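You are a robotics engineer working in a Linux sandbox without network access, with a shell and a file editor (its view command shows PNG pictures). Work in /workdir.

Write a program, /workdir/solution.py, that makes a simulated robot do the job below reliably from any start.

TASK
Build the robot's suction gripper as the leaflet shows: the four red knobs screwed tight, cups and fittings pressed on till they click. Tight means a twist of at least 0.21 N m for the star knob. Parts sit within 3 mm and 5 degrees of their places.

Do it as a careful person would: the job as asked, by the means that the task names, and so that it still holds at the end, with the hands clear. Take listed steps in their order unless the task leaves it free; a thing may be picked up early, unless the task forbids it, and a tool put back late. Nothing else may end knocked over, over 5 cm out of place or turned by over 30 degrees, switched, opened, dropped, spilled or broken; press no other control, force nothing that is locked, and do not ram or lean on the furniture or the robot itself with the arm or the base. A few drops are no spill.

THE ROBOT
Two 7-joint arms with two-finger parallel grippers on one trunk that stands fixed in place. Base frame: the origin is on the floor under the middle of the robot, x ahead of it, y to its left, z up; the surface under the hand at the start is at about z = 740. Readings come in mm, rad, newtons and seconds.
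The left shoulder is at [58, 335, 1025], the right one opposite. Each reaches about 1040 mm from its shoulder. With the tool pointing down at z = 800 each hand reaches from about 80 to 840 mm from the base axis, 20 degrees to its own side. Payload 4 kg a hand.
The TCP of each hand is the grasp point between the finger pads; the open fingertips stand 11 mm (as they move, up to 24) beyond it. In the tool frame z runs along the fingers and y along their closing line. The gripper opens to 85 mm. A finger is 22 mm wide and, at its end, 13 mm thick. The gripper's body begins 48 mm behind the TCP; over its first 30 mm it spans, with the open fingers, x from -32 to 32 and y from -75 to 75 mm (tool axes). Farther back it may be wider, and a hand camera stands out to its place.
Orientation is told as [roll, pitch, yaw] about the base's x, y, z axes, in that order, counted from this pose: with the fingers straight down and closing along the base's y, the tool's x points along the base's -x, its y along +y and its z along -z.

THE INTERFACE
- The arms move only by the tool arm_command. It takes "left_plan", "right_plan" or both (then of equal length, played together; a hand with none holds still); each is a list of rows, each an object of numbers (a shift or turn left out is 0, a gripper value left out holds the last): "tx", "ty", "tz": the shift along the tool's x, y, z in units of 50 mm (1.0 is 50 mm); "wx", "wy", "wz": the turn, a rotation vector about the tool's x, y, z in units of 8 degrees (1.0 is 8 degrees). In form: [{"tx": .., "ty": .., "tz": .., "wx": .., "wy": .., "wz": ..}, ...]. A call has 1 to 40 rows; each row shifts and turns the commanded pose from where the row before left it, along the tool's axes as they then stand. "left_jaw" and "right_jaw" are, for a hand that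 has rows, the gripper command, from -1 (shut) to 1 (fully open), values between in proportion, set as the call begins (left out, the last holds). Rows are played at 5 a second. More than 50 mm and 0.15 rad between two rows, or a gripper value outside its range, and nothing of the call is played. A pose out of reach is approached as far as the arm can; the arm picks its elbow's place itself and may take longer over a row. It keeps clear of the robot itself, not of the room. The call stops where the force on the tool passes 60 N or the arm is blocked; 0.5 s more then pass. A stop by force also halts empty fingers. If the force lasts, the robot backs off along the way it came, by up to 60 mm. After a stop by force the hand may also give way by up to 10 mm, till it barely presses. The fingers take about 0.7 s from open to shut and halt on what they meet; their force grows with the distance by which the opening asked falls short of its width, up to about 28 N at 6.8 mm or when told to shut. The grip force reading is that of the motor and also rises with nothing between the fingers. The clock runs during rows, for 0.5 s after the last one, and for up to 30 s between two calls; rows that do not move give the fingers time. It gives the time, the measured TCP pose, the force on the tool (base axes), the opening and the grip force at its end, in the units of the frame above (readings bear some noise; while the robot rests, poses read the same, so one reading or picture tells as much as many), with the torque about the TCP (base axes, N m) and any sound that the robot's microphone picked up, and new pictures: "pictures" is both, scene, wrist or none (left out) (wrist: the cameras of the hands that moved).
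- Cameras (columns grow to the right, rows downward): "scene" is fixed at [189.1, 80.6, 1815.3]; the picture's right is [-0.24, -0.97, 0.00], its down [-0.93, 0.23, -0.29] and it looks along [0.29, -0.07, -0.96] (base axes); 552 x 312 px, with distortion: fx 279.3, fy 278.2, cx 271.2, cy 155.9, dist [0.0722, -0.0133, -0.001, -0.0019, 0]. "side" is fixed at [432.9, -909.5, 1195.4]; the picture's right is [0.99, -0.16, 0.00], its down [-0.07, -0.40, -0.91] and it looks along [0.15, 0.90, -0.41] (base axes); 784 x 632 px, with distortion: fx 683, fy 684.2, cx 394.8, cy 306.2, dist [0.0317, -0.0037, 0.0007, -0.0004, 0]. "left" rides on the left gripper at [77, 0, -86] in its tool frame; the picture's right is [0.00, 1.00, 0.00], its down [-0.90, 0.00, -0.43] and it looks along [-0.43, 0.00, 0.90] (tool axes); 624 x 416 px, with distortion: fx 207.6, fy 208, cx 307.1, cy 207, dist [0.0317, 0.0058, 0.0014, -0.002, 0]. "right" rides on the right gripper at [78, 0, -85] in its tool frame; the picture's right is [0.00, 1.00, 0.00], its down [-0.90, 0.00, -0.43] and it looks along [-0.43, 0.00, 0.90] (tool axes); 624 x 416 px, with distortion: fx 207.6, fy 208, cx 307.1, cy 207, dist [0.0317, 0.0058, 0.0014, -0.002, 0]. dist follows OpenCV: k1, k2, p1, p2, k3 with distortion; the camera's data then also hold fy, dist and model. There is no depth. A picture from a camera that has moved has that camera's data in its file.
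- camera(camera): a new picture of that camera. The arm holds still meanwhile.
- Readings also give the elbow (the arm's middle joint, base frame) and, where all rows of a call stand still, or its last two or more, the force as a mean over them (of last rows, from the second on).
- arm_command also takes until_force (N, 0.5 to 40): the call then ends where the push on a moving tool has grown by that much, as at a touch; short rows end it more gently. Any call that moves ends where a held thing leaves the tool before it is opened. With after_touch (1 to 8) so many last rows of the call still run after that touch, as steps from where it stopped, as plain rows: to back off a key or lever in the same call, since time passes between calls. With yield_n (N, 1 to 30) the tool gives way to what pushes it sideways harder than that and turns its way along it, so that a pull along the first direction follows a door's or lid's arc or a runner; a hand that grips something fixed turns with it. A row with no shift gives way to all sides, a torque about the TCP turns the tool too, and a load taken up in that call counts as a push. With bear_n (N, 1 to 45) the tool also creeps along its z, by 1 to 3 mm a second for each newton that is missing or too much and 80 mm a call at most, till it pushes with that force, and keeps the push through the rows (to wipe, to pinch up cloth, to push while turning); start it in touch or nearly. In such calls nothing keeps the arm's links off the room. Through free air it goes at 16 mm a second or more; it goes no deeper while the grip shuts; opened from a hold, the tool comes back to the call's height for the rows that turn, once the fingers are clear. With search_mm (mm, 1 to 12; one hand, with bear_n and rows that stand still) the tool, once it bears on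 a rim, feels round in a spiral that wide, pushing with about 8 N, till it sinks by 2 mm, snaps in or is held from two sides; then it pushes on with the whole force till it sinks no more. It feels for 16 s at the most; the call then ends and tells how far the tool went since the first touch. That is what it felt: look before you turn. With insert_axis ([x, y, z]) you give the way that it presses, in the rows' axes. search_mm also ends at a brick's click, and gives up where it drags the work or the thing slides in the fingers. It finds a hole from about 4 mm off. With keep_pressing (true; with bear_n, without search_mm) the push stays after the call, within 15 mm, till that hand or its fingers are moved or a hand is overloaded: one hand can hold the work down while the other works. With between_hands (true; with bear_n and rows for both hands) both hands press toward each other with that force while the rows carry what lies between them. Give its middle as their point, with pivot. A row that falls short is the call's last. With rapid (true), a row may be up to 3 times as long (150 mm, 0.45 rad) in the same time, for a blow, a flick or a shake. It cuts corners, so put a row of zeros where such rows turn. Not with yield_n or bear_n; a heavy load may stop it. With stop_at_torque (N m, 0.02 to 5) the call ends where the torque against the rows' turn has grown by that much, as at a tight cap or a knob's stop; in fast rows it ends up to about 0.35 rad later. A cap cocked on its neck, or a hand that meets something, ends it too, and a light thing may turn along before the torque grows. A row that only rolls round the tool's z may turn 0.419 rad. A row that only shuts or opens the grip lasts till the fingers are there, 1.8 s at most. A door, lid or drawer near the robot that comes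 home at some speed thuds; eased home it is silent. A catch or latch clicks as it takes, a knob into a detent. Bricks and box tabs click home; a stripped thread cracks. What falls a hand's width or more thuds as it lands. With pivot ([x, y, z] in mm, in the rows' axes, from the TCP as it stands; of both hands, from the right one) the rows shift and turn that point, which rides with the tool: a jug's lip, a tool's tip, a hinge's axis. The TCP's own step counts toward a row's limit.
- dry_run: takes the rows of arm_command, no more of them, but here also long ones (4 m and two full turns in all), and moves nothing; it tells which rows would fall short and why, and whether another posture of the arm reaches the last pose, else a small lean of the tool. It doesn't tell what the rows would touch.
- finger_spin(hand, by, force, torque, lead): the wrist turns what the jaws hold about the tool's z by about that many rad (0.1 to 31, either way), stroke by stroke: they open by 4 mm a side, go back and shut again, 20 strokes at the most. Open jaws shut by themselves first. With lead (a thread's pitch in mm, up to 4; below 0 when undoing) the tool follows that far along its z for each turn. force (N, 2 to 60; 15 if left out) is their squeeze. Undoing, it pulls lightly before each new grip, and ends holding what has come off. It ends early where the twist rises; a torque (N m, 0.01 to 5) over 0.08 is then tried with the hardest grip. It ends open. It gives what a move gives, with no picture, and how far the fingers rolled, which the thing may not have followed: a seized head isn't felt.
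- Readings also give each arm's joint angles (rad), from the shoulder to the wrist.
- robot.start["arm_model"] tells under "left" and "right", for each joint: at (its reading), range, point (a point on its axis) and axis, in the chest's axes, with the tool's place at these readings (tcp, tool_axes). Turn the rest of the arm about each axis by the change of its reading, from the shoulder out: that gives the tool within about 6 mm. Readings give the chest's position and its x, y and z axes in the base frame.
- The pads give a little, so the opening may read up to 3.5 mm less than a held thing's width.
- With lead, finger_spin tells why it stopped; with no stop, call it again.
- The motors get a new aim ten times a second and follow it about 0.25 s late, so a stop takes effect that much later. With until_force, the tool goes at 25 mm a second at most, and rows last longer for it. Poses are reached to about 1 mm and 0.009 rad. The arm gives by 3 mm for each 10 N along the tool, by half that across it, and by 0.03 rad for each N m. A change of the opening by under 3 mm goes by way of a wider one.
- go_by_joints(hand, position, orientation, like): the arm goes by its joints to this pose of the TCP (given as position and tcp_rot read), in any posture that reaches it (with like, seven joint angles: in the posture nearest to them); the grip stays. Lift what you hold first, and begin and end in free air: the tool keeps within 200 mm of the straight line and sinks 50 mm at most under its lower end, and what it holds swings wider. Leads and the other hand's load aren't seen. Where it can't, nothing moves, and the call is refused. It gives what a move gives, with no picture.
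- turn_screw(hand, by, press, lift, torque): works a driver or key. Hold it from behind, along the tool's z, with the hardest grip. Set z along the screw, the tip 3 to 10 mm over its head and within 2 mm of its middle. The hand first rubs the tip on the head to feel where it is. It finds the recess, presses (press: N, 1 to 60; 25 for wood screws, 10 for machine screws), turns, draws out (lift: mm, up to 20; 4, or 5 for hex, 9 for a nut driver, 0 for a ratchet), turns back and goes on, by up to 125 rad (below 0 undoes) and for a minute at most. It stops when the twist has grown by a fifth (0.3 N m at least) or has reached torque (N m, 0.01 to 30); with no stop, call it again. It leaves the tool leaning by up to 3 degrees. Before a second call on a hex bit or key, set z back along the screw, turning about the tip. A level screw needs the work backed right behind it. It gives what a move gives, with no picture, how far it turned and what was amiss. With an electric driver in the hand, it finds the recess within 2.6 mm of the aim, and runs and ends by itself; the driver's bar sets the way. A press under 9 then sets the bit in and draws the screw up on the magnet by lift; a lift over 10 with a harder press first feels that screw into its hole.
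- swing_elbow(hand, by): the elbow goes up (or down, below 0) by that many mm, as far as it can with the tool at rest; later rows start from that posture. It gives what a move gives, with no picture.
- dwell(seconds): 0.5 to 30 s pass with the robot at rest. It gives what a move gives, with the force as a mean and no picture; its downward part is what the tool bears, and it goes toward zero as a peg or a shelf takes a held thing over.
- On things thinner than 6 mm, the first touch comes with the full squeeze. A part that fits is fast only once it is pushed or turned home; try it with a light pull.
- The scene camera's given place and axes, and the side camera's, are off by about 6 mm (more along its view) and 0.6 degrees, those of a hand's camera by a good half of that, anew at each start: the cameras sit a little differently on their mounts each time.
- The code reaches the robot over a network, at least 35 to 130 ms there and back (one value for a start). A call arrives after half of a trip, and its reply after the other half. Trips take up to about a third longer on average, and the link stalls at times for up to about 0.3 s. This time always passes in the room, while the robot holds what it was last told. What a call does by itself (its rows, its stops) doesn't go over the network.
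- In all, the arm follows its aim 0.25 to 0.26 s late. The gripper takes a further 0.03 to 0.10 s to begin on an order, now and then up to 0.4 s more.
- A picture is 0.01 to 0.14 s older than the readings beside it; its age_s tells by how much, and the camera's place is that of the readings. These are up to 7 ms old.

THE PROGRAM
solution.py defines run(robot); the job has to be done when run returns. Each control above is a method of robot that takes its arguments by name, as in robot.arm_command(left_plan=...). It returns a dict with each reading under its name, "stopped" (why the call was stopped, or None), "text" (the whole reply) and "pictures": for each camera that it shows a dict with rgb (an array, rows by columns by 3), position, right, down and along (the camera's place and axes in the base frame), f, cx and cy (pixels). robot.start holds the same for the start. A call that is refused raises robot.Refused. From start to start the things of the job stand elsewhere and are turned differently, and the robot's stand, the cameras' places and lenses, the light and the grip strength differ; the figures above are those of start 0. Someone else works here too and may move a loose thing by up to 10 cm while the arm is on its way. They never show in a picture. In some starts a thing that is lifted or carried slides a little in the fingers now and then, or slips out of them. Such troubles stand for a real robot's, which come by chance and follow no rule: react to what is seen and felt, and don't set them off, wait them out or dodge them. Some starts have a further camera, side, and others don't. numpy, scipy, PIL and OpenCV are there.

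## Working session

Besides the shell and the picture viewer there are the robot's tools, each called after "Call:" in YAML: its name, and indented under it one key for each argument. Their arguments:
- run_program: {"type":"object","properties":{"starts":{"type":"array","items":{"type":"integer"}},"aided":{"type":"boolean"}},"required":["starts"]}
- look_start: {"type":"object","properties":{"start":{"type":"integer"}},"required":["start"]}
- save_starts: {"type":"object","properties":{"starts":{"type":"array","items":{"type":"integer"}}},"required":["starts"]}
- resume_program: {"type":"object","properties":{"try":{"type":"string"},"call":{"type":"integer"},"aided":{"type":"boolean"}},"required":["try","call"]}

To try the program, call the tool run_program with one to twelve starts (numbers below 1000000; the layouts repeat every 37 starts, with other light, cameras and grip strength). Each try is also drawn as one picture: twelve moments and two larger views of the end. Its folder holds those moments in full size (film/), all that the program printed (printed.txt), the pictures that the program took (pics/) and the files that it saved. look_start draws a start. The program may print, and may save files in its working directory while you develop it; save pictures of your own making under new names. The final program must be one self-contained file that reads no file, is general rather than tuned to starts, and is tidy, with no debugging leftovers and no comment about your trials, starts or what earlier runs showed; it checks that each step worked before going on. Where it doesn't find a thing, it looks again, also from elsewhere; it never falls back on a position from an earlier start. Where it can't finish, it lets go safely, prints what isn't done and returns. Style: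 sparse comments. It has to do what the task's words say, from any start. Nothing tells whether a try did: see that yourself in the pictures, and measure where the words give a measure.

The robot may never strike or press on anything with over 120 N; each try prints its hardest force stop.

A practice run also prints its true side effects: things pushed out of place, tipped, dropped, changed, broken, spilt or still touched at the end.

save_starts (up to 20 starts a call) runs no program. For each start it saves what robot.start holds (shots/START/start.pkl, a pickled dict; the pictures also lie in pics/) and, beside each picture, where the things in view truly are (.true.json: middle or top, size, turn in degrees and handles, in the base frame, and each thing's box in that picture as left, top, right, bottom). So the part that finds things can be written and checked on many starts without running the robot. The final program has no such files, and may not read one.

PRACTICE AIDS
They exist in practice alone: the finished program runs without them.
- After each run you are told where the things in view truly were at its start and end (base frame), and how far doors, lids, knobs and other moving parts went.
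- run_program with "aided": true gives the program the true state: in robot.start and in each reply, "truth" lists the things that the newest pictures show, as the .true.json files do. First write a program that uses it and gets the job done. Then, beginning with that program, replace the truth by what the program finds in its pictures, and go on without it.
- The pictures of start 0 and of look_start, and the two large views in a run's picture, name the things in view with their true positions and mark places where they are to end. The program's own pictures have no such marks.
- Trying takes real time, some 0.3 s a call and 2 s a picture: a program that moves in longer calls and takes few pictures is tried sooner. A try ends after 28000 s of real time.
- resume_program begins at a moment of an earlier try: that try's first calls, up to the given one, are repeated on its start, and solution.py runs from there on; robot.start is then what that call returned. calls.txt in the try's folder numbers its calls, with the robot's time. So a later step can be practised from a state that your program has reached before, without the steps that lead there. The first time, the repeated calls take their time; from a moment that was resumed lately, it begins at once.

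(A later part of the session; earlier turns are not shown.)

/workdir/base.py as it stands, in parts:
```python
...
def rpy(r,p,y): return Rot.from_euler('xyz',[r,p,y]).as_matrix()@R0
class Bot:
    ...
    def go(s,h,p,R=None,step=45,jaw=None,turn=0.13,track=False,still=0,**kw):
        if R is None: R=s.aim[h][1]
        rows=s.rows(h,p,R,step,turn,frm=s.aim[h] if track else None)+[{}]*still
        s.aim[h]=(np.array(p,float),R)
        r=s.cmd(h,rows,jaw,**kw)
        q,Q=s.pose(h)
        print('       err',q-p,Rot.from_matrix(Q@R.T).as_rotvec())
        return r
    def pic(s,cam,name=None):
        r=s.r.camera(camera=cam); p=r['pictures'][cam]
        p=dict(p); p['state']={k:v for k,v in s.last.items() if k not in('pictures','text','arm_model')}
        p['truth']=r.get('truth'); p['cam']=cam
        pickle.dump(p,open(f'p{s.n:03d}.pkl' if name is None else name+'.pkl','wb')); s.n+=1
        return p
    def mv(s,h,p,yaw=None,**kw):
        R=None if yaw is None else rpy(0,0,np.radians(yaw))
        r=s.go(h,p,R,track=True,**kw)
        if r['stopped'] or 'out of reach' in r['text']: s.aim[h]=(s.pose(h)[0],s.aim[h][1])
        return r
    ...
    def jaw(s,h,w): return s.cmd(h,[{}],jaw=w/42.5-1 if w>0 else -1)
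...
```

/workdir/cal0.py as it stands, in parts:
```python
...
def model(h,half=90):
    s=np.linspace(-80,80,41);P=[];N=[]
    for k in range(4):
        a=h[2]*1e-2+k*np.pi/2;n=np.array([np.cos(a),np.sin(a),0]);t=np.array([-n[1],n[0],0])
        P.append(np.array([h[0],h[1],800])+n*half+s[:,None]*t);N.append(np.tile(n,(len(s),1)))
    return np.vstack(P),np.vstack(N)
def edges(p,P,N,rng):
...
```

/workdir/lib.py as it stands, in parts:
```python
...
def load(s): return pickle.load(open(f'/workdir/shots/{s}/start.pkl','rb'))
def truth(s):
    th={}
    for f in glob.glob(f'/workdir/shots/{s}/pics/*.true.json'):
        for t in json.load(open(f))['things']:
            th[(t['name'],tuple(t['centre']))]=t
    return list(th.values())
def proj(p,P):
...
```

View /workdir/v/a.png

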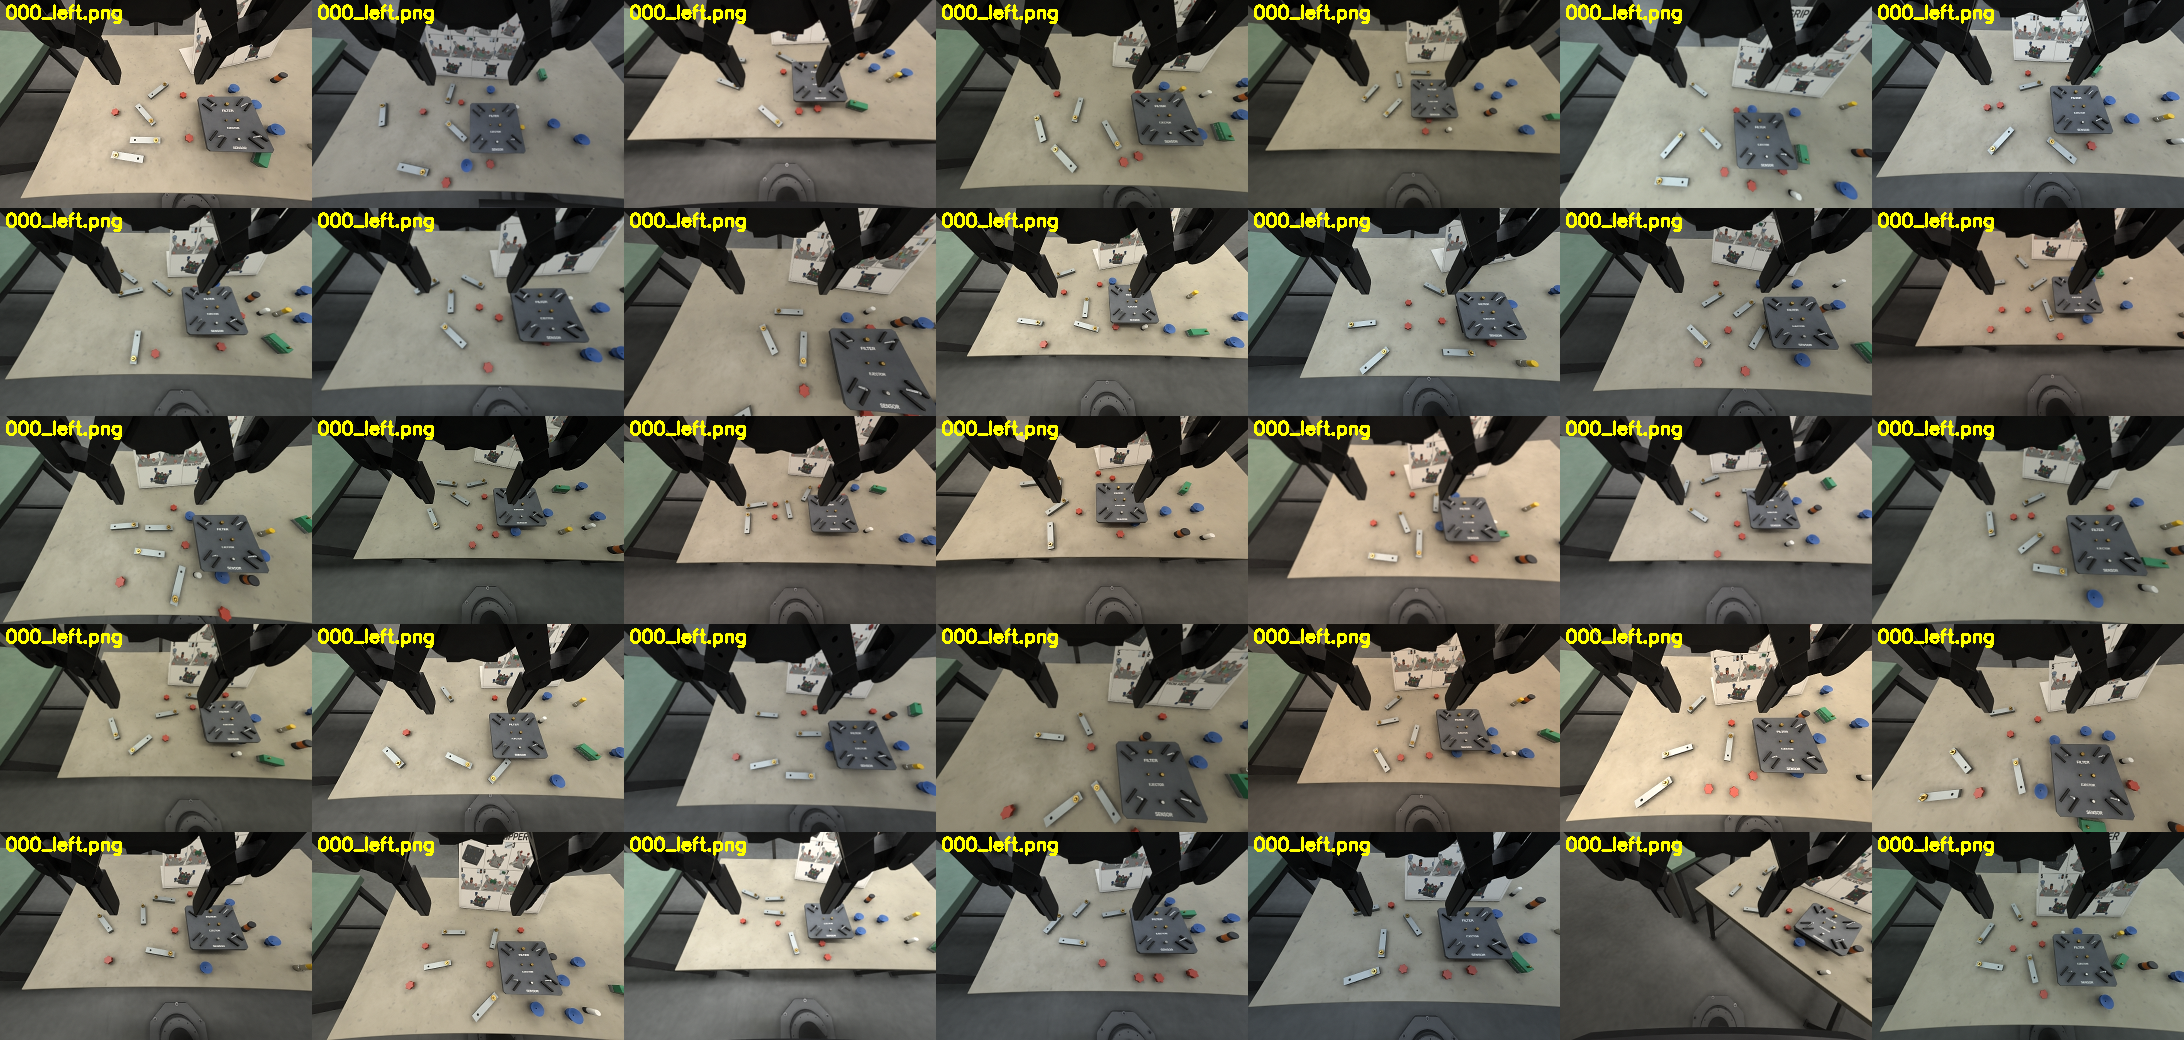

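```bash
cd /workdir; cat > h1.py <<'EOF'
from lib import *
import cal0
from scipy.optimize import least_squares
def tableness(rgb):
    im=cv2.GaussianBlur(rgb,(0,0),1).astype(np.float32)+2
    v=im.mean(2); th,_=cv2.threshold(v.astype(np.uint8),0,1,cv2.THRESH_OTSU)
    c=im/v[...,None]
    ref=np.median(c[v>th],0); lev=np.median(v[v>th])
    tab=(np.linalg.norm(c-ref,axis=2)<.07)&(v>.6*lev)
    dark=~tab&(v>.22*lev)&(v<.8*lev)
    return tab*1.,dark*1.
def find(P):
    xs=np.arange(0,1100,5.);ys=np.arange(-1000,1000,5.)
    X,Y=np.meshgrid(xs,ys,indexing='ij');G=np.stack([X,Y,X*0+800],-1)
    T=0;D=0
    for p in P:
        uv=proj(p,G).astype(np.float32);t,d=tableness(p['rgb'])
        T=T+cv2.remap(t,uv[...,0],uv[...,1],1);D=D+cv2.remap(d,uv[...,0],uv[...,1],1)
    k=np.arange(-36,37)*5.;A,B=np.meshgrid(k,k,indexing='ij');best=(-9,)
    for yaw in np.radians(np.arange(-45,45,5)):
        a=A*np.cos(yaw)+B*np.sin(yaw);b=-A*np.sin(yaw)+B*np.cos(yaw);m=np.maximum(abs(a),abs(b))
        inn=(m<92)*1.;inn/=inn.sum()
        sides=[]
        for s in(a,-a,b,-b):
            r=((m>98)&(m<128)&(s==m))*1.;sides.append(cv2.filter2D(T-D,-1,r/r.sum()))
        S=cv2.filter2D(D-T,-1,inn)+np.mean(sides,0)*.5+np.min(sides,0)*.5
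        i=np.unravel_index(S.argmax(),S.shape)
        if S[i]>best[0]: best=(S[i],xs[i[0]],ys[i[1]],yaw)
    return best
out={}
for s in range(37):
    d=load(s);P=d['pictures']
    b=find([P['scene'],P['left'],P['right']]);b2=find([P['scene']])
    x=np.array([b[1],b[2],b[3]*100]);Q=[P['left'],P['right'],P['scene'],P['side']]
    for rng in(5,4,3):
        M=cal0.model(x,95);E=[cal0.edges(p,*M,rng) for p in Q]
        x=least_squares(lambda x:np.concatenate([(((proj(p,cal0.model(x,95)[0])-e[0])*e[1]).sum(1))[e[2]] for p,e in zip(Q,E)]),x,loss='soft_l1',f_scale=2).x
    out[s]=x*[1,1,.01]
    a=x[2]/100;R=np.array([[np.cos(a),np.sin(a)],[-np.sin(a),np.cos(a)]])
    near=[]
    for t in truth(s):
        q=R@(np.array(t['centre'][:2])-x[:2]);m=abs(q).max()
        if m<122 and t['centre'][2]>740: near.append(f"{t['name'].split()[1][:4]}({q[0]:.0f},{q[1]:.0f})")
    print(s,np.round(b,2),np.round(b2,2),x.round(0),' '.join(near))
pickle.dump(out,open('hubs.pkl','wb'))
EOF
python3 h1.py
```

```text
0 [  3.28 500.    -5.    -0.09] [  0.66 710.   765.     0.  ] [506.   1.  -0.] knob(117,20) ejec(-101,-88)
1 [  3.36 410.   395.    -0.09] [  0.86 415.   395.    -0.17] [409. 399.  -0.] sile(88,-110) sens(-2,-108)
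2 [  3.55 555.   -95.    -0.09] [  1.7 570.  -85.    0. ] [560. -98.   1.] knob(81,-65) knob(-114,70) knob(-105,-2)
3 [  4.33 505.    45.     0.  ] [  1.53 495.    40.     0.  ] [509.  47.  -3.] knob(117,54)
4 [  3.8  610.   -55.     0.09] [  1.64 625.   -60.     0.  ] [609. -55.  -0.] knob(96,47) knob(-91,21) knob(108,-8)
5 [  4.02 410.   -10.    -0.09] [  1.4 405.  -15.    0. ] [407. -14.   0.] knob(-97,-53) cup(79,-65)
6 [  4.68 505.     0.     0.  ] [  1.57 510.     0.     0.  ] [510.   0.   0.] cup(-44,-85)
7 [  4.03 610.     0.     0.  ] [  1.48 610.     0.     0.  ] [608.  -4.  -0.] 
8 [  4.57 560.     0.     0.  ] [  1.73 575.     5.     0.  ] [561.  -3.  -2.] knob(-87,-3) sile(67,-122)
9 [  3.67 455.   155.    -0.09] [  1.29 450.   160.    -0.17] [459. 153.  -2.] knob(-106,-81) knob(-118,22) knob(111,-68)
10 [  3.97 605.   -50.     0.09] [  1.77 605.   -55.     0.  ] [609. -50.  -0.] knob(-97,69) sile(-100,-51)
11 [   3.87  505.   -105.      0.  ] [   1.19  520.   -105.      0.09] [ 507. -103.   -2.] knob(-96,-13) cup(-69,60)
12 [  4.34 555.   -55.     0.  ] [  1.49 560.   -60.     0.  ] [560. -58.  -1.] 
13 [  3.53 600.     0.     0.  ] [  1.38 605.     5.    -0.09] [610.  -0.   1.] boom(-56,119) cup(-109,-42) cup(97,-107)
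14 [  4.01 495.    -5.    -0.09] [  1.25 495.   -15.     0.26] [508.   2.   0.] cup(-105,22) knob(-6,121) cup(110,92) filt(-113,-59) sile(-104,96)
15 [  3.83 595.   -50.     0.  ] [  1.48 600.   -55.     0.09] [609. -49.   2.] knob(-115,96) cup(-107,16)
16 [   4.21  605.   -105.      0.  ] [   1.69  605.   -105.      0.09] [ 601. -103.   -0.] cup(94,8)
17 [  4.39 600.    45.     0.09] [  1.74 610.    35.     0.  ] [605.  47.  -0.] cup(-74,-57) knob(-122,4) cup(77,46)
18 [   3.83  565.   -145.      0.  ] [   1.54  570.   -145.      0.  ] [ 574. -148.   -4.] boom(88,97) cup(-43,94) cup(115,9) sile(-20,-121)
19 [  4.12 615.   -95.     0.  ] [  1.72 620.   -95.     0.  ] [618. -97.  -0.] 
20 [  5.16 505.     5.     0.  ] [  1.73 510.     5.     0.  ] [507.   3.   0.] 
21 [  4.17 610.    -5.    -0.09] [  1.76 605.    -5.     0.  ] [608.  -6.   3.] cup(96,11) cup(-72,-48) knob(102,111)
22 [  3.94 500.    -5.     0.  ] [  0.87 495.    -5.     0.  ] [506.   6.   1.] knob(85,-9) cup(-53,-89)
23 [  4.32 505.     0.     0.  ] [  1.71 500.     0.     0.  ] [505.   8.  -2.] cup(-4,85) cup(-2,-94)
24 [  4.3 405.   90.    0. ] [  1.74 395.    85.     0.  ] [411.  94.  -1.] 
25 [   4.42  550.   -105.      0.  ] [   1.59  550.   -105.      0.  ] [ 560. -103.   -1.] cup(-98,27) knob(96,63)
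26 [  4.34 505.    50.    -0.09] [  1.54 500.    55.     0.  ] [506.  52.  -0.] knob(-99,106) cup(-84,-31)
27 [  3.25 410.    95.    -0.09] [  0.85 385.   850.    -0.44] [409. 104.  -1.] cup(119,70) ejec(-119,-9)
28 [  4.16 555.   -50.     0.09] [  1.53 540.   -50.     0.  ] [555. -48.  -2.] 
29 [  4.29 405.    -5.     0.  ] [  1.38 405.   -10.     0.  ] [408.  -3.  -1.] filt(41,-120) sens(-67,-79)
30 [  4.42 605.     0.    -0.09] [  1.76 605.     5.     0.09] [608.  -1.  -5.] knob(-102,20)
31 [  4.07 605.     0.     0.  ] [  1.8 605.    5.    0. ] [604.  -5.   1.] 
32 [  3.88 605.   -50.    -0.09] [  1.58 620.   -45.     0.  ] [607. -53.   1.] knob(-118,9)
33 [   3.72  535.   -465.     -0.79] [   1.54  535.   -465.      0.7 ] [ 534. -468.  -78.] cup(-119,38) knob(-75,109)
34 [  4.92 460.   -50.     0.09] [  1.6 455.  -50.    0. ] [458. -51.   0.] sile(117,44)
35 [   4.32  560.   -150.      0.09] [   1.54  560.   -145.      0.09] [ 562. -150.   -1.] filt(92,93) sile(68,-38)
36 [  4.33 555.    95.     0.  ] [  1.58 555.    95.     0.09] [556.  94.   0.] cup(-86,-117) cup(65,96) sile(-31,-120)
```

```bash
cd /workdir; python3 -c "
from lib import *
H=pickle.load(open('hubs.pkl','rb'))
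ims=[]
for s in (35,29,5,11,17,2,22,21):
    p=load(s)['pictures']['side'];c=proj(p,[*H[s][:2],775]).astype(int)
    im=cv2.getRectSubPix(p['rgb'],(230,150),tuple(map(float,c)))[:,:,::-1]
    im=cv2.resize(im,None,fx=2.4,fy=2.4,interpolation=cv2.INTER_CUBIC);cv2.putText(im,str(s),(5,20),0,.7,(0,0,255),2);ims.append(im)
    print(s,p['position'],[ (t['name'],t['foot_top_z']) for t in truth(s) if t['foot_top_z'][0]!=740])
cv2.imwrite('v/a.png',np.vstack([np.hstack(ims[:4]),np.hstack(ims[4:])]))
for s in range(37):
    from collections import Counter
    n=len(truth(s))
    if n!=16: print(s,n,Counter(t['name'].split()[1] for t in truth(s)))
"
```

```text
35 [  86.8 -842.8 1158.7] []
29 [  -68.8 -1092.4  1202.5] []
5 [  12.3  851.1 1101. ] []
11 [ -50.4 -858.5 1119.5] []
17 [-280.4 1038.8 1213. ] []
2 [ 245.7 -947.5 1259.4] []
22 [  -15.1 -1110.7  1237.4] []
21 [ 179.7  868.2 1235.7] []
```

View /workdir/v/a.png

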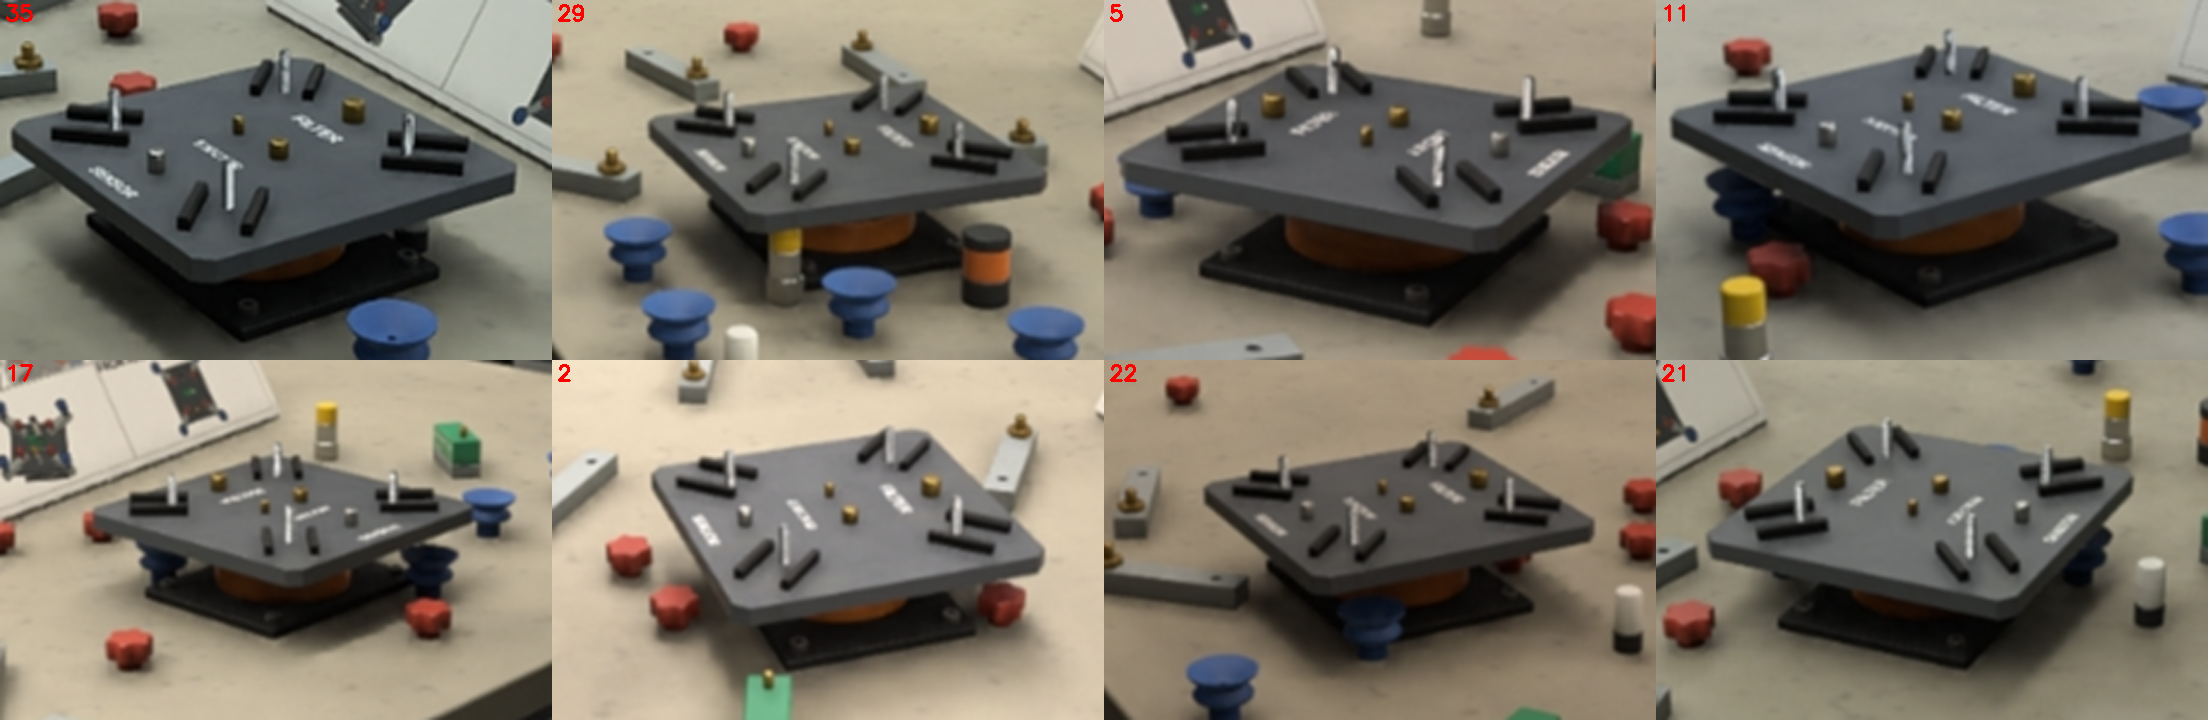

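```bash
cd /workdir; cat base.py > solution.py; cat >> solution.py <<'EOF'
def run(robot):
    b=Bot(robot); h='right'
    p=[470,-560,1000]
    b.mv(h,p,0,still=2); b.pic('side'); b.jaw(h,40); b.pic('side'); b.jaw(h,0); b.pic('side')
    b.mv(h,p,-90,still=2); b.pic('side'); b.jaw(h,85); b.pic('side')
    b.mv(h,p,-180,still=2,jaw=0); b.pic('side')
EOF
```

```text
(no output)
```

Call:
run_program:
  starts: [0]
  aided: true

```text
start 0: the program ran to its end; ended at 15 s after 12 calls; force stops 0; side effects: none; picture: runs/014_start0/film.png
truly, at the start (base frame, mm): gripper boom middle [399.0, 351.0, 755.0], turned 82.0 degrees; gripper boom middle [451.0, 294.0, 755.0], turned -91.0 degrees; gripper boom middle [552.0, 300.0, 755.0], turned -139.0 degrees; gripper boom middle [669.0, 246.0, 755.0], turned -48.0 degrees; star knob middle [459.0, 135.0, 750.0], turned -123.0 degrees; bellows cup middle [510.0, -376.0, 755.0], turned 62.0 degrees; star knob middle [623.0, 20.0, 750.0], turned -128.0 degrees; bellows cup middle [490.0, -166.0, 755.0], turned -5.0 degrees; star knob middle [561.0, 422.0, 750.0], turned -8.0 degrees; bellows cup middle [664.0, -78.0, 755.0], turned -81.0 degrees; star knob middle [639.0, 138.0, 750.0], turned 114.0 degrees; bellows cup middle [586.0, -134.0, 755.0], turned 2.0 degrees; vacuum filter middle [718.0, -283.0, 761.0], turned -155.0 degrees; vacuum ejector middle [405.0, -87.0, 760.0], turned -37.0 degrees; exhaust silencer middle [451.0, -454.0, 759.0], turned 62.0 degrees; panel sensor middle [440.0, -269.0, 763.0], turned -15.0 degrees
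truly, at the end (base frame, mm): gripper boom middle [399.0, 351.0, 755.0], turned 82.0 degrees; gripper boom middle [451.0, 294.0, 755.0], turned -91.0 degrees; gripper boom middle [552.0, 300.0, 755.0], turned -139.0 degrees; gripper boom middle [669.0, 246.0, 755.0], turned -48.0 degrees; star knob middle [459.0, 135.0, 750.0], turned -123.0 degrees; bellows cup middle [510.0, -376.0, 755.0], turned 62.0 degrees; star knob middle [623.0, 20.0, 750.0], turned -128.0 degrees; bellows cup middle [490.0, -166.0, 755.0], turned -5.0 degrees; star knob middle [561.0, 422.0, 750.0], turned -8.0 degrees; bellows cup middle [664.0, -78.0, 755.0], turned -81.0 degrees; star knob middle [639.0, 138.0, 750.0], turned 114.0 degrees; bellows cup middle [586.0, -134.0, 755.0], turned 2.0 degrees; vacuum filter middle [718.0, -283.0, 761.0], turned -155.0 degrees; vacuum ejector middle [405.0, -87.0, 760.0], turned -37.0 degrees; exhaust silencer middle [451.0, -454.0, 759.0], turned 62.0 degrees; panel sensor middle [440.0, -269.0, 763.0], turned -15.0 degrees
right t 3.1 p [470.4, -561.2, 996.7] r [0.0, 0.0, 0.0] F [-0.4, -0.3, -0.7] T [0.05, 0.0, 0.0] w 85.3 g 0.0 stop None
       err [ 0.4 -1.2 -3.3] [0. 0. 0.]
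right t 4.4 p [470.4, -560.9, 996.8] r [0.0, 0.0, 0.0] F [0.6, 0.2, 0.3] T [-0.01, -0.03, -0.02] w 40.4 g 0.1 stop None
right t 5.7 p [470.4, -560.9, 996.8] r [0.0, 0.0, 0.0] F [-0.9, 0.5, 0.0] T [-0.04, -0.01, -0.02] w 0.0 g 20.0 stop None
right t 9.4 p [470.0, -560.2, 998.8] r [-0.002, 0.0, -1.569] F [0.2, -1.4, 0.4] T [0.0, 0.01, 0.0] w 0.0 g 19.7 stop None
       err [ 0.  -0.2 -1.2] [-0.     0.002  0.002]
right t 11.1 p [470.0, -560.2, 998.8] r [-0.002, 0.0, -1.569] F [0.2, -0.2, 0.0] T [-0.05, 0.02, 0.01] w 85.1 g 0.1 stop None
right t 14.8 p [470.3, -559.8, 999.1] r [0.002, 0.004, -3.138] F [-0.3, -1.3, 0.8] T [0.01, 0.02, 0.0] w 42.4 g 0.1 stop None
       err [ 0.3  0.2 -0.9] [-0.002 -0.004  0.004]
```

```bash
cd /workdir; cat > g1.py <<'EOF'
from lib import *
ims=[]
for i in (0,2,3,4):
    p=pickle.load(open(f'runs/014_start0/p{i:03d}.pkl','rb'));c=np.array(p['state']['right_position'])
    a=np.arange(-130,130,.45);z=np.arange(220,-40,-.45);A,Z=np.meshgrid(a,z)
    uv=proj(p,np.stack([c[0]+A,c[1]+0*A,c[2]+Z],-1)).astype(np.float32)
    im=cv2.remap(p['rgb'],uv[...,0],uv[...,1],cv2.INTER_CUBIC)[:,:,::-1]
    im=((im/255.)**.5*255).astype(np.uint8).copy()
    for k in range(-120,121,20):
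        j=int((k+130)/.45);im[:,j]=im[:,j]*.6+(0,100,0);cv2.putText(im,str(k),(j-10,570),0,.35,(0,0,255))
    for k in range(-20,220,20):
        j=int((220-k)/.45);im[j]=im[j]*.6+(0,100,0);cv2.putText(im,str(k),(0,j),0,.35,(0,0,255))
    ims.append(im)
cv2.imwrite('v/a.png',np.vstack([np.hstack(ims[:2]),np.hstack(ims[2:])]))
EOF
python3 g1.py
```

```text
(no output)
```

View /workdir/v/a.png

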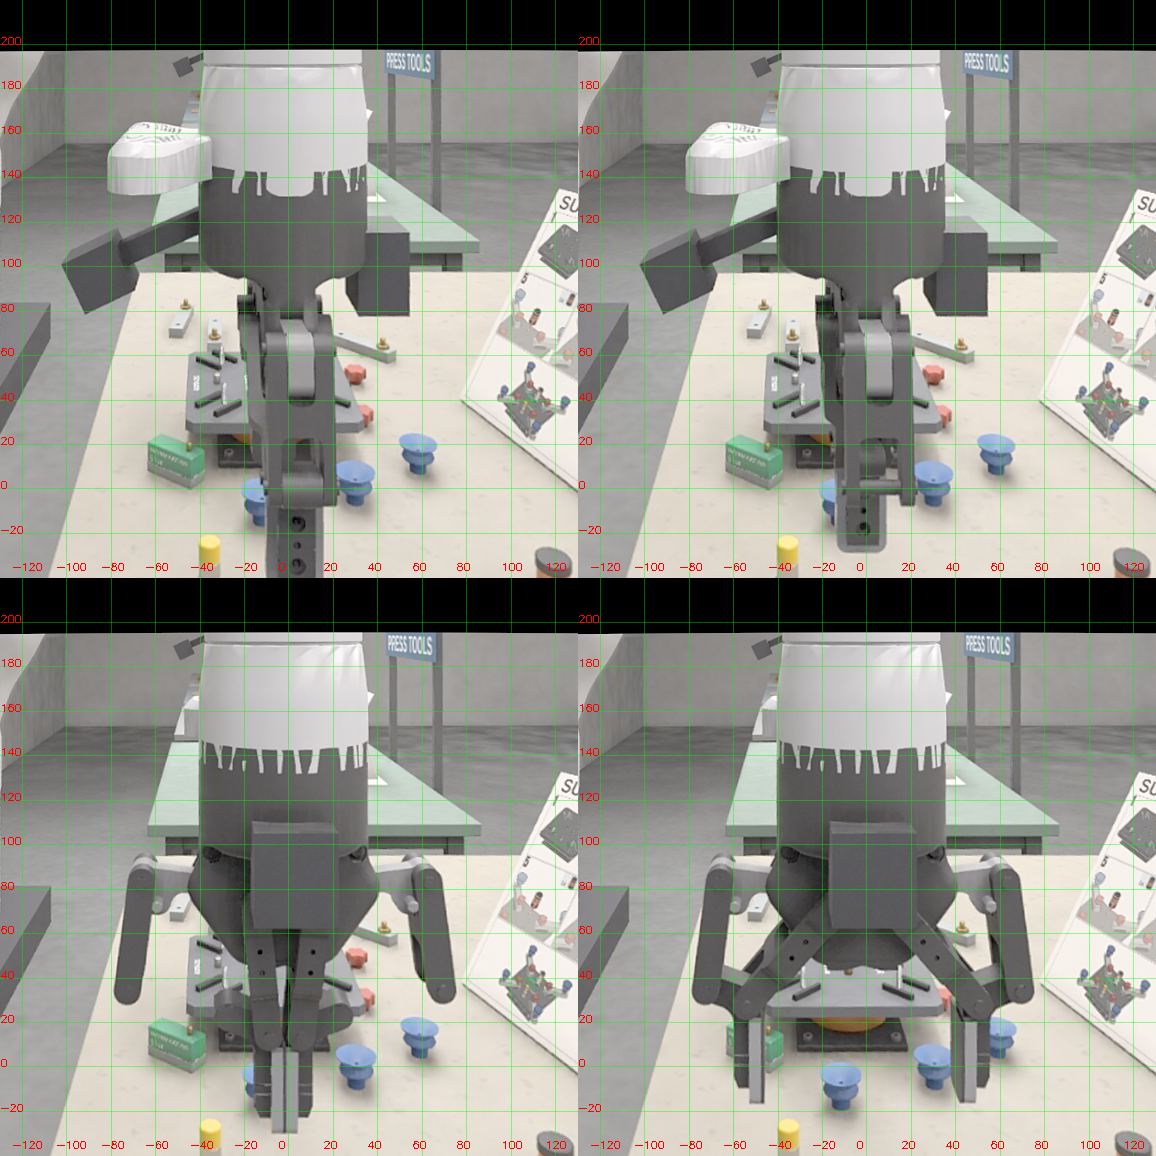

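```bash
cd /workdir; cat base.py > solution.py; cat >> solution.py <<'EOF'
def run(robot):
    b=Bot(robot); h='right'
    c=robot.start['pictures']['side']; r,d,a=[np.array(c[k]) for k in('right','down','along')]
    p=np.array(c['position'])+a*520+d*20
    R=np.array([-r,np.cross(d,-r),d]).T;u_,_,vt=np.linalg.svd(R);R=u_@vt
    b.go(h,p,R,still=2); b.pic('side'); b.jaw(h,36); b.pic('side')
    R=R@Rot.from_rotvec([0,0,np.pi/2]).as_matrix()
    b.go(h,p,R,still=2); b.pic('side'); b.jaw(h,85); b.pic('side')
EOF
cat > g1.py <<'EOF'
from lib import *
from base import rpy
ims=[]
for i in (0,1,2,3):
    p=pickle.load(open(f'runs/015_start0/p{i:03d}.pkl','rb'));c=np.array(p['state']['right_position']);R=rpy(*p['state']['right_tcp_rot'])
    a=np.arange(-110,110,.3);z=np.arange(170,-40,-.3);A,Z=np.meshgrid(a,z)
    uv=proj(p,c+A[...,None]*R[:,0 if i<2 else 1]-Z[...,None]*R[:,2]).astype(np.float32)
    im=cv2.remap(p['rgb'],uv[...,0],uv[...,1],cv2.INTER_CUBIC)[:,:,::-1]
    im=((im/255.)**.5*255).astype(np.uint8).copy()
    for k in range(-100,101,10):
        j=int((k+110)/.3);im[:,j]=im[:,j]*.7+(0,70,0);cv2.putText(im,str(k),(j-10,690),0,.35,(0,0,255))
    for k in range(-30,170,10):
        j=int((170-k)/.3);im[j]=im[j]*.7+(0,70,0);cv2.putText(im,str(k),(0,j),0,.35,(0,0,255))
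    ims.append(im)
cv2.imwrite('v/a.png',np.vstack([np.hstack(ims[:2]),np.hstack(ims[2:])]))
EOF
```

```text
(no output)
```

Call:
run_program:
  starts: [0]
  aided: true

```text
start 0: the program ran to its end; ended at 9 s after 8 calls; force stops 0; side effects: none; picture: runs/015_start0/film.png
truly, at the start (base frame, mm): gripper boom middle [399.0, 351.0, 755.0], turned 82.0 degrees; gripper boom middle [451.0, 294.0, 755.0], turned -91.0 degrees; gripper boom middle [552.0, 300.0, 755.0], turned -139.0 degrees; gripper boom middle [669.0, 246.0, 755.0], turned -48.0 degrees; star knob middle [459.0, 135.0, 750.0], turned -123.0 degrees; bellows cup middle [510.0, -376.0, 755.0], turned 62.0 degrees; star knob middle [623.0, 20.0, 750.0], turned -128.0 degrees; bellows cup middle [490.0, -166.0, 755.0], turned -5.0 degrees; star knob middle [561.0, 422.0, 750.0], turned -8.0 degrees; bellows cup middle [664.0, -78.0, 755.0], turned -81.0 degrees; star knob middle [639.0, 138.0, 750.0], turned 114.0 degrees; bellows cup middle [586.0, -134.0, 755.0], turned 2.0 degrees; vacuum filter middle [718.0, -283.0, 761.0], turned -155.0 degrees; vacuum ejector middle [405.0, -87.0, 760.0], turned -37.0 degrees; exhaust silencer middle [451.0, -454.0, 759.0], turned 62.0 degrees; panel sensor middle [440.0, -269.0, 763.0], turned -15.0 degrees
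truly, at the end (base frame, mm): gripper boom middle [399.0, 351.0, 755.0], turned 82.0 degrees; gripper boom middle [451.0, 294.0, 755.0], turned -91.0 degrees; gripper boom middle [552.0, 300.0, 755.0], turned -139.0 degrees; gripper boom middle [669.0, 246.0, 755.0], turned -48.0 degrees; star knob middle [459.0, 135.0, 750.0], turned -123.0 degrees; bellows cup middle [510.0, -376.0, 755.0], turned 62.0 degrees; star knob middle [623.0, 20.0, 750.0], turned -128.0 degrees; bellows cup middle [490.0, -166.0, 755.0], turned -5.0 degrees; star knob middle [561.0, 422.0, 750.0], turned -8.0 degrees; bellows cup middle [664.0, -78.0, 755.0], turned -81.0 degrees; star knob middle [639.0, 138.0, 750.0], turned 114.0 degrees; bellows cup middle [586.0, -134.0, 755.0], turned 2.0 degrees; vacuum filter middle [718.0, -283.0, 761.0], turned -155.0 degrees; vacuum ejector middle [405.0, -87.0, 760.0], turned -37.0 degrees; exhaust silencer middle [451.0, -454.0, 759.0], turned 62.0 degrees; panel sensor middle [440.0, -269.0, 763.0], turned -15.0 degrees
right t 2.7 p [509.3, -448.7, 963.2] r [-0.422, -0.002, -0.159] F [-0.4, -0.3, -0.7] T [0.05, 0.0, 0.0] w 85.3 g 0.0 stop None
       err [ 1.894  0.626 -0.962] [-0.    -0.002  0.002]
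right t 4.0 p [509.3, -448.5, 963.5] r [-0.422, -0.003, -0.157] F [-0.1, 1.8, -0.3] T [-0.01, -0.02, -0.01] w 36.4 g 0.1 stop None
right t 7.7 p [505.1, -450.3, 965.5] r [-0.004, -0.424, -1.731] F [0.5, -0.4, -0.3] T [-0.02, 0.01, -0.05] w 36.4 g 0.1 stop None
       err [-2.306 -0.974  1.338] [-0.001  0.004 -0.001]
right t 9.0 p [505.2, -450.3, 965.7] r [-0.002, -0.424, -1.731] F [0.6, 0.2, -1.4] T [0.0, 0.0, 0.01] w 85.2 g 0.0 stop None
```

```bash
cd /workdir; python3 g1.py
```

```text
(no output)
```

View /workdir/v/a.png

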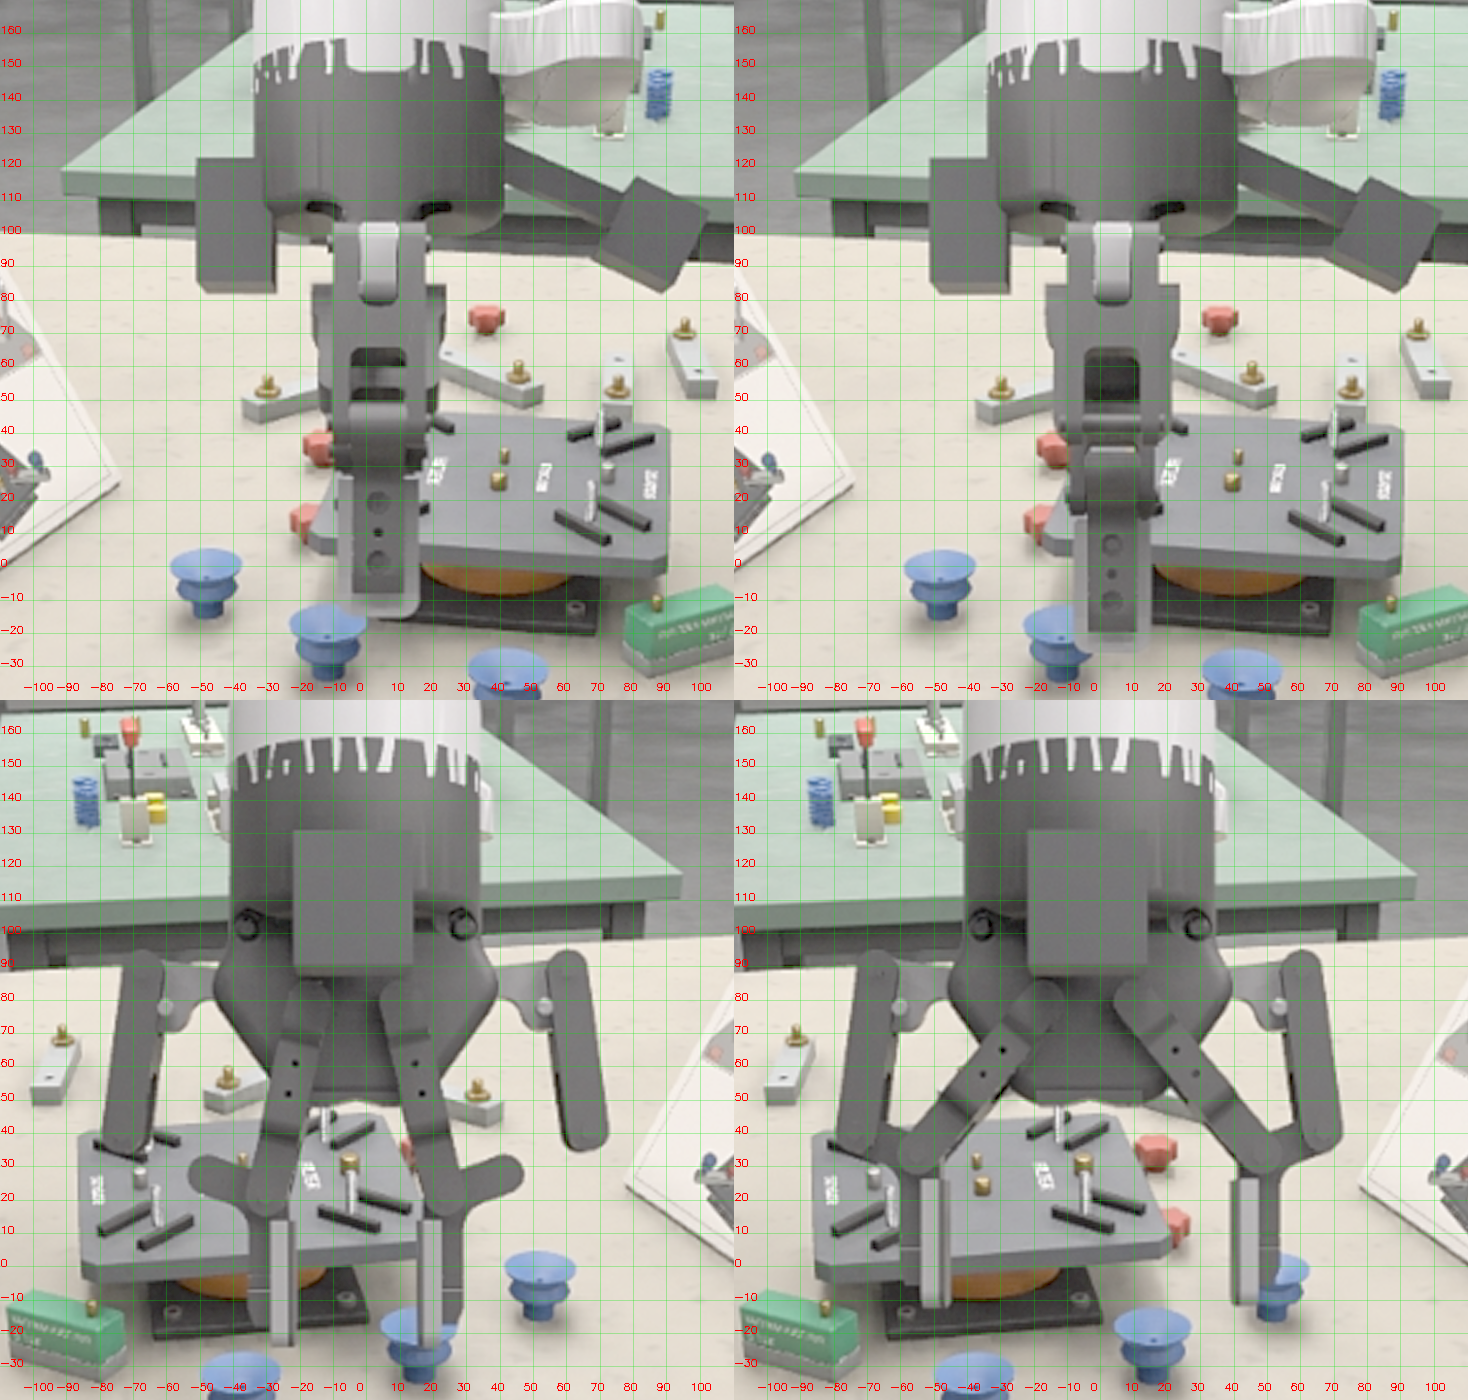

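```bash
cd /workdir; cat > g2.py <<'EOF'
from lib import *
H=pickle.load(open('hubs.pkl','rb'))
ims=[]
for s in range(37):
    p=load(s)['pictures']['scene'];h=H[s];a=h[2] if s==33 else 0
    X,Y=np.meshgrid(np.arange(560,-340,-4.),np.arange(800,-800,-4.),indexing='ij')
    P=np.stack([h[0]+X*np.cos(a)-Y*np.sin(a),h[1]+X*np.sin(a)+Y*np.cos(a),X*0+740],-1)
    uv=proj(p,P).astype(np.float32);im=cv2.remap(p['rgb'],uv[...,0],uv[...,1],cv2.INTER_CUBIC)[:,:,::-1].copy()
    for k in (200,300,400): im[(560-k)//4,::3]=(0,0,255)
    for k in (-200,0,200): im[::3,(800-k)//4]=(0,0,255)
    cv2.putText(im,str(s),(5,20),0,.7,(0,255,255),2);ims.append(im)
ims=[ims[i] for i in (0,1,2,3,4,5,9,13,14,16,17,18,19,21,22,24,27,29,30,31,33,34,35,36,25)]
cv2.imwrite('v/a.png',np.vstack([np.hstack(ims[i:i+5]) for i in range(0,25,5)]))
EOF
python3 g2.py
```

```text
(no output)
```

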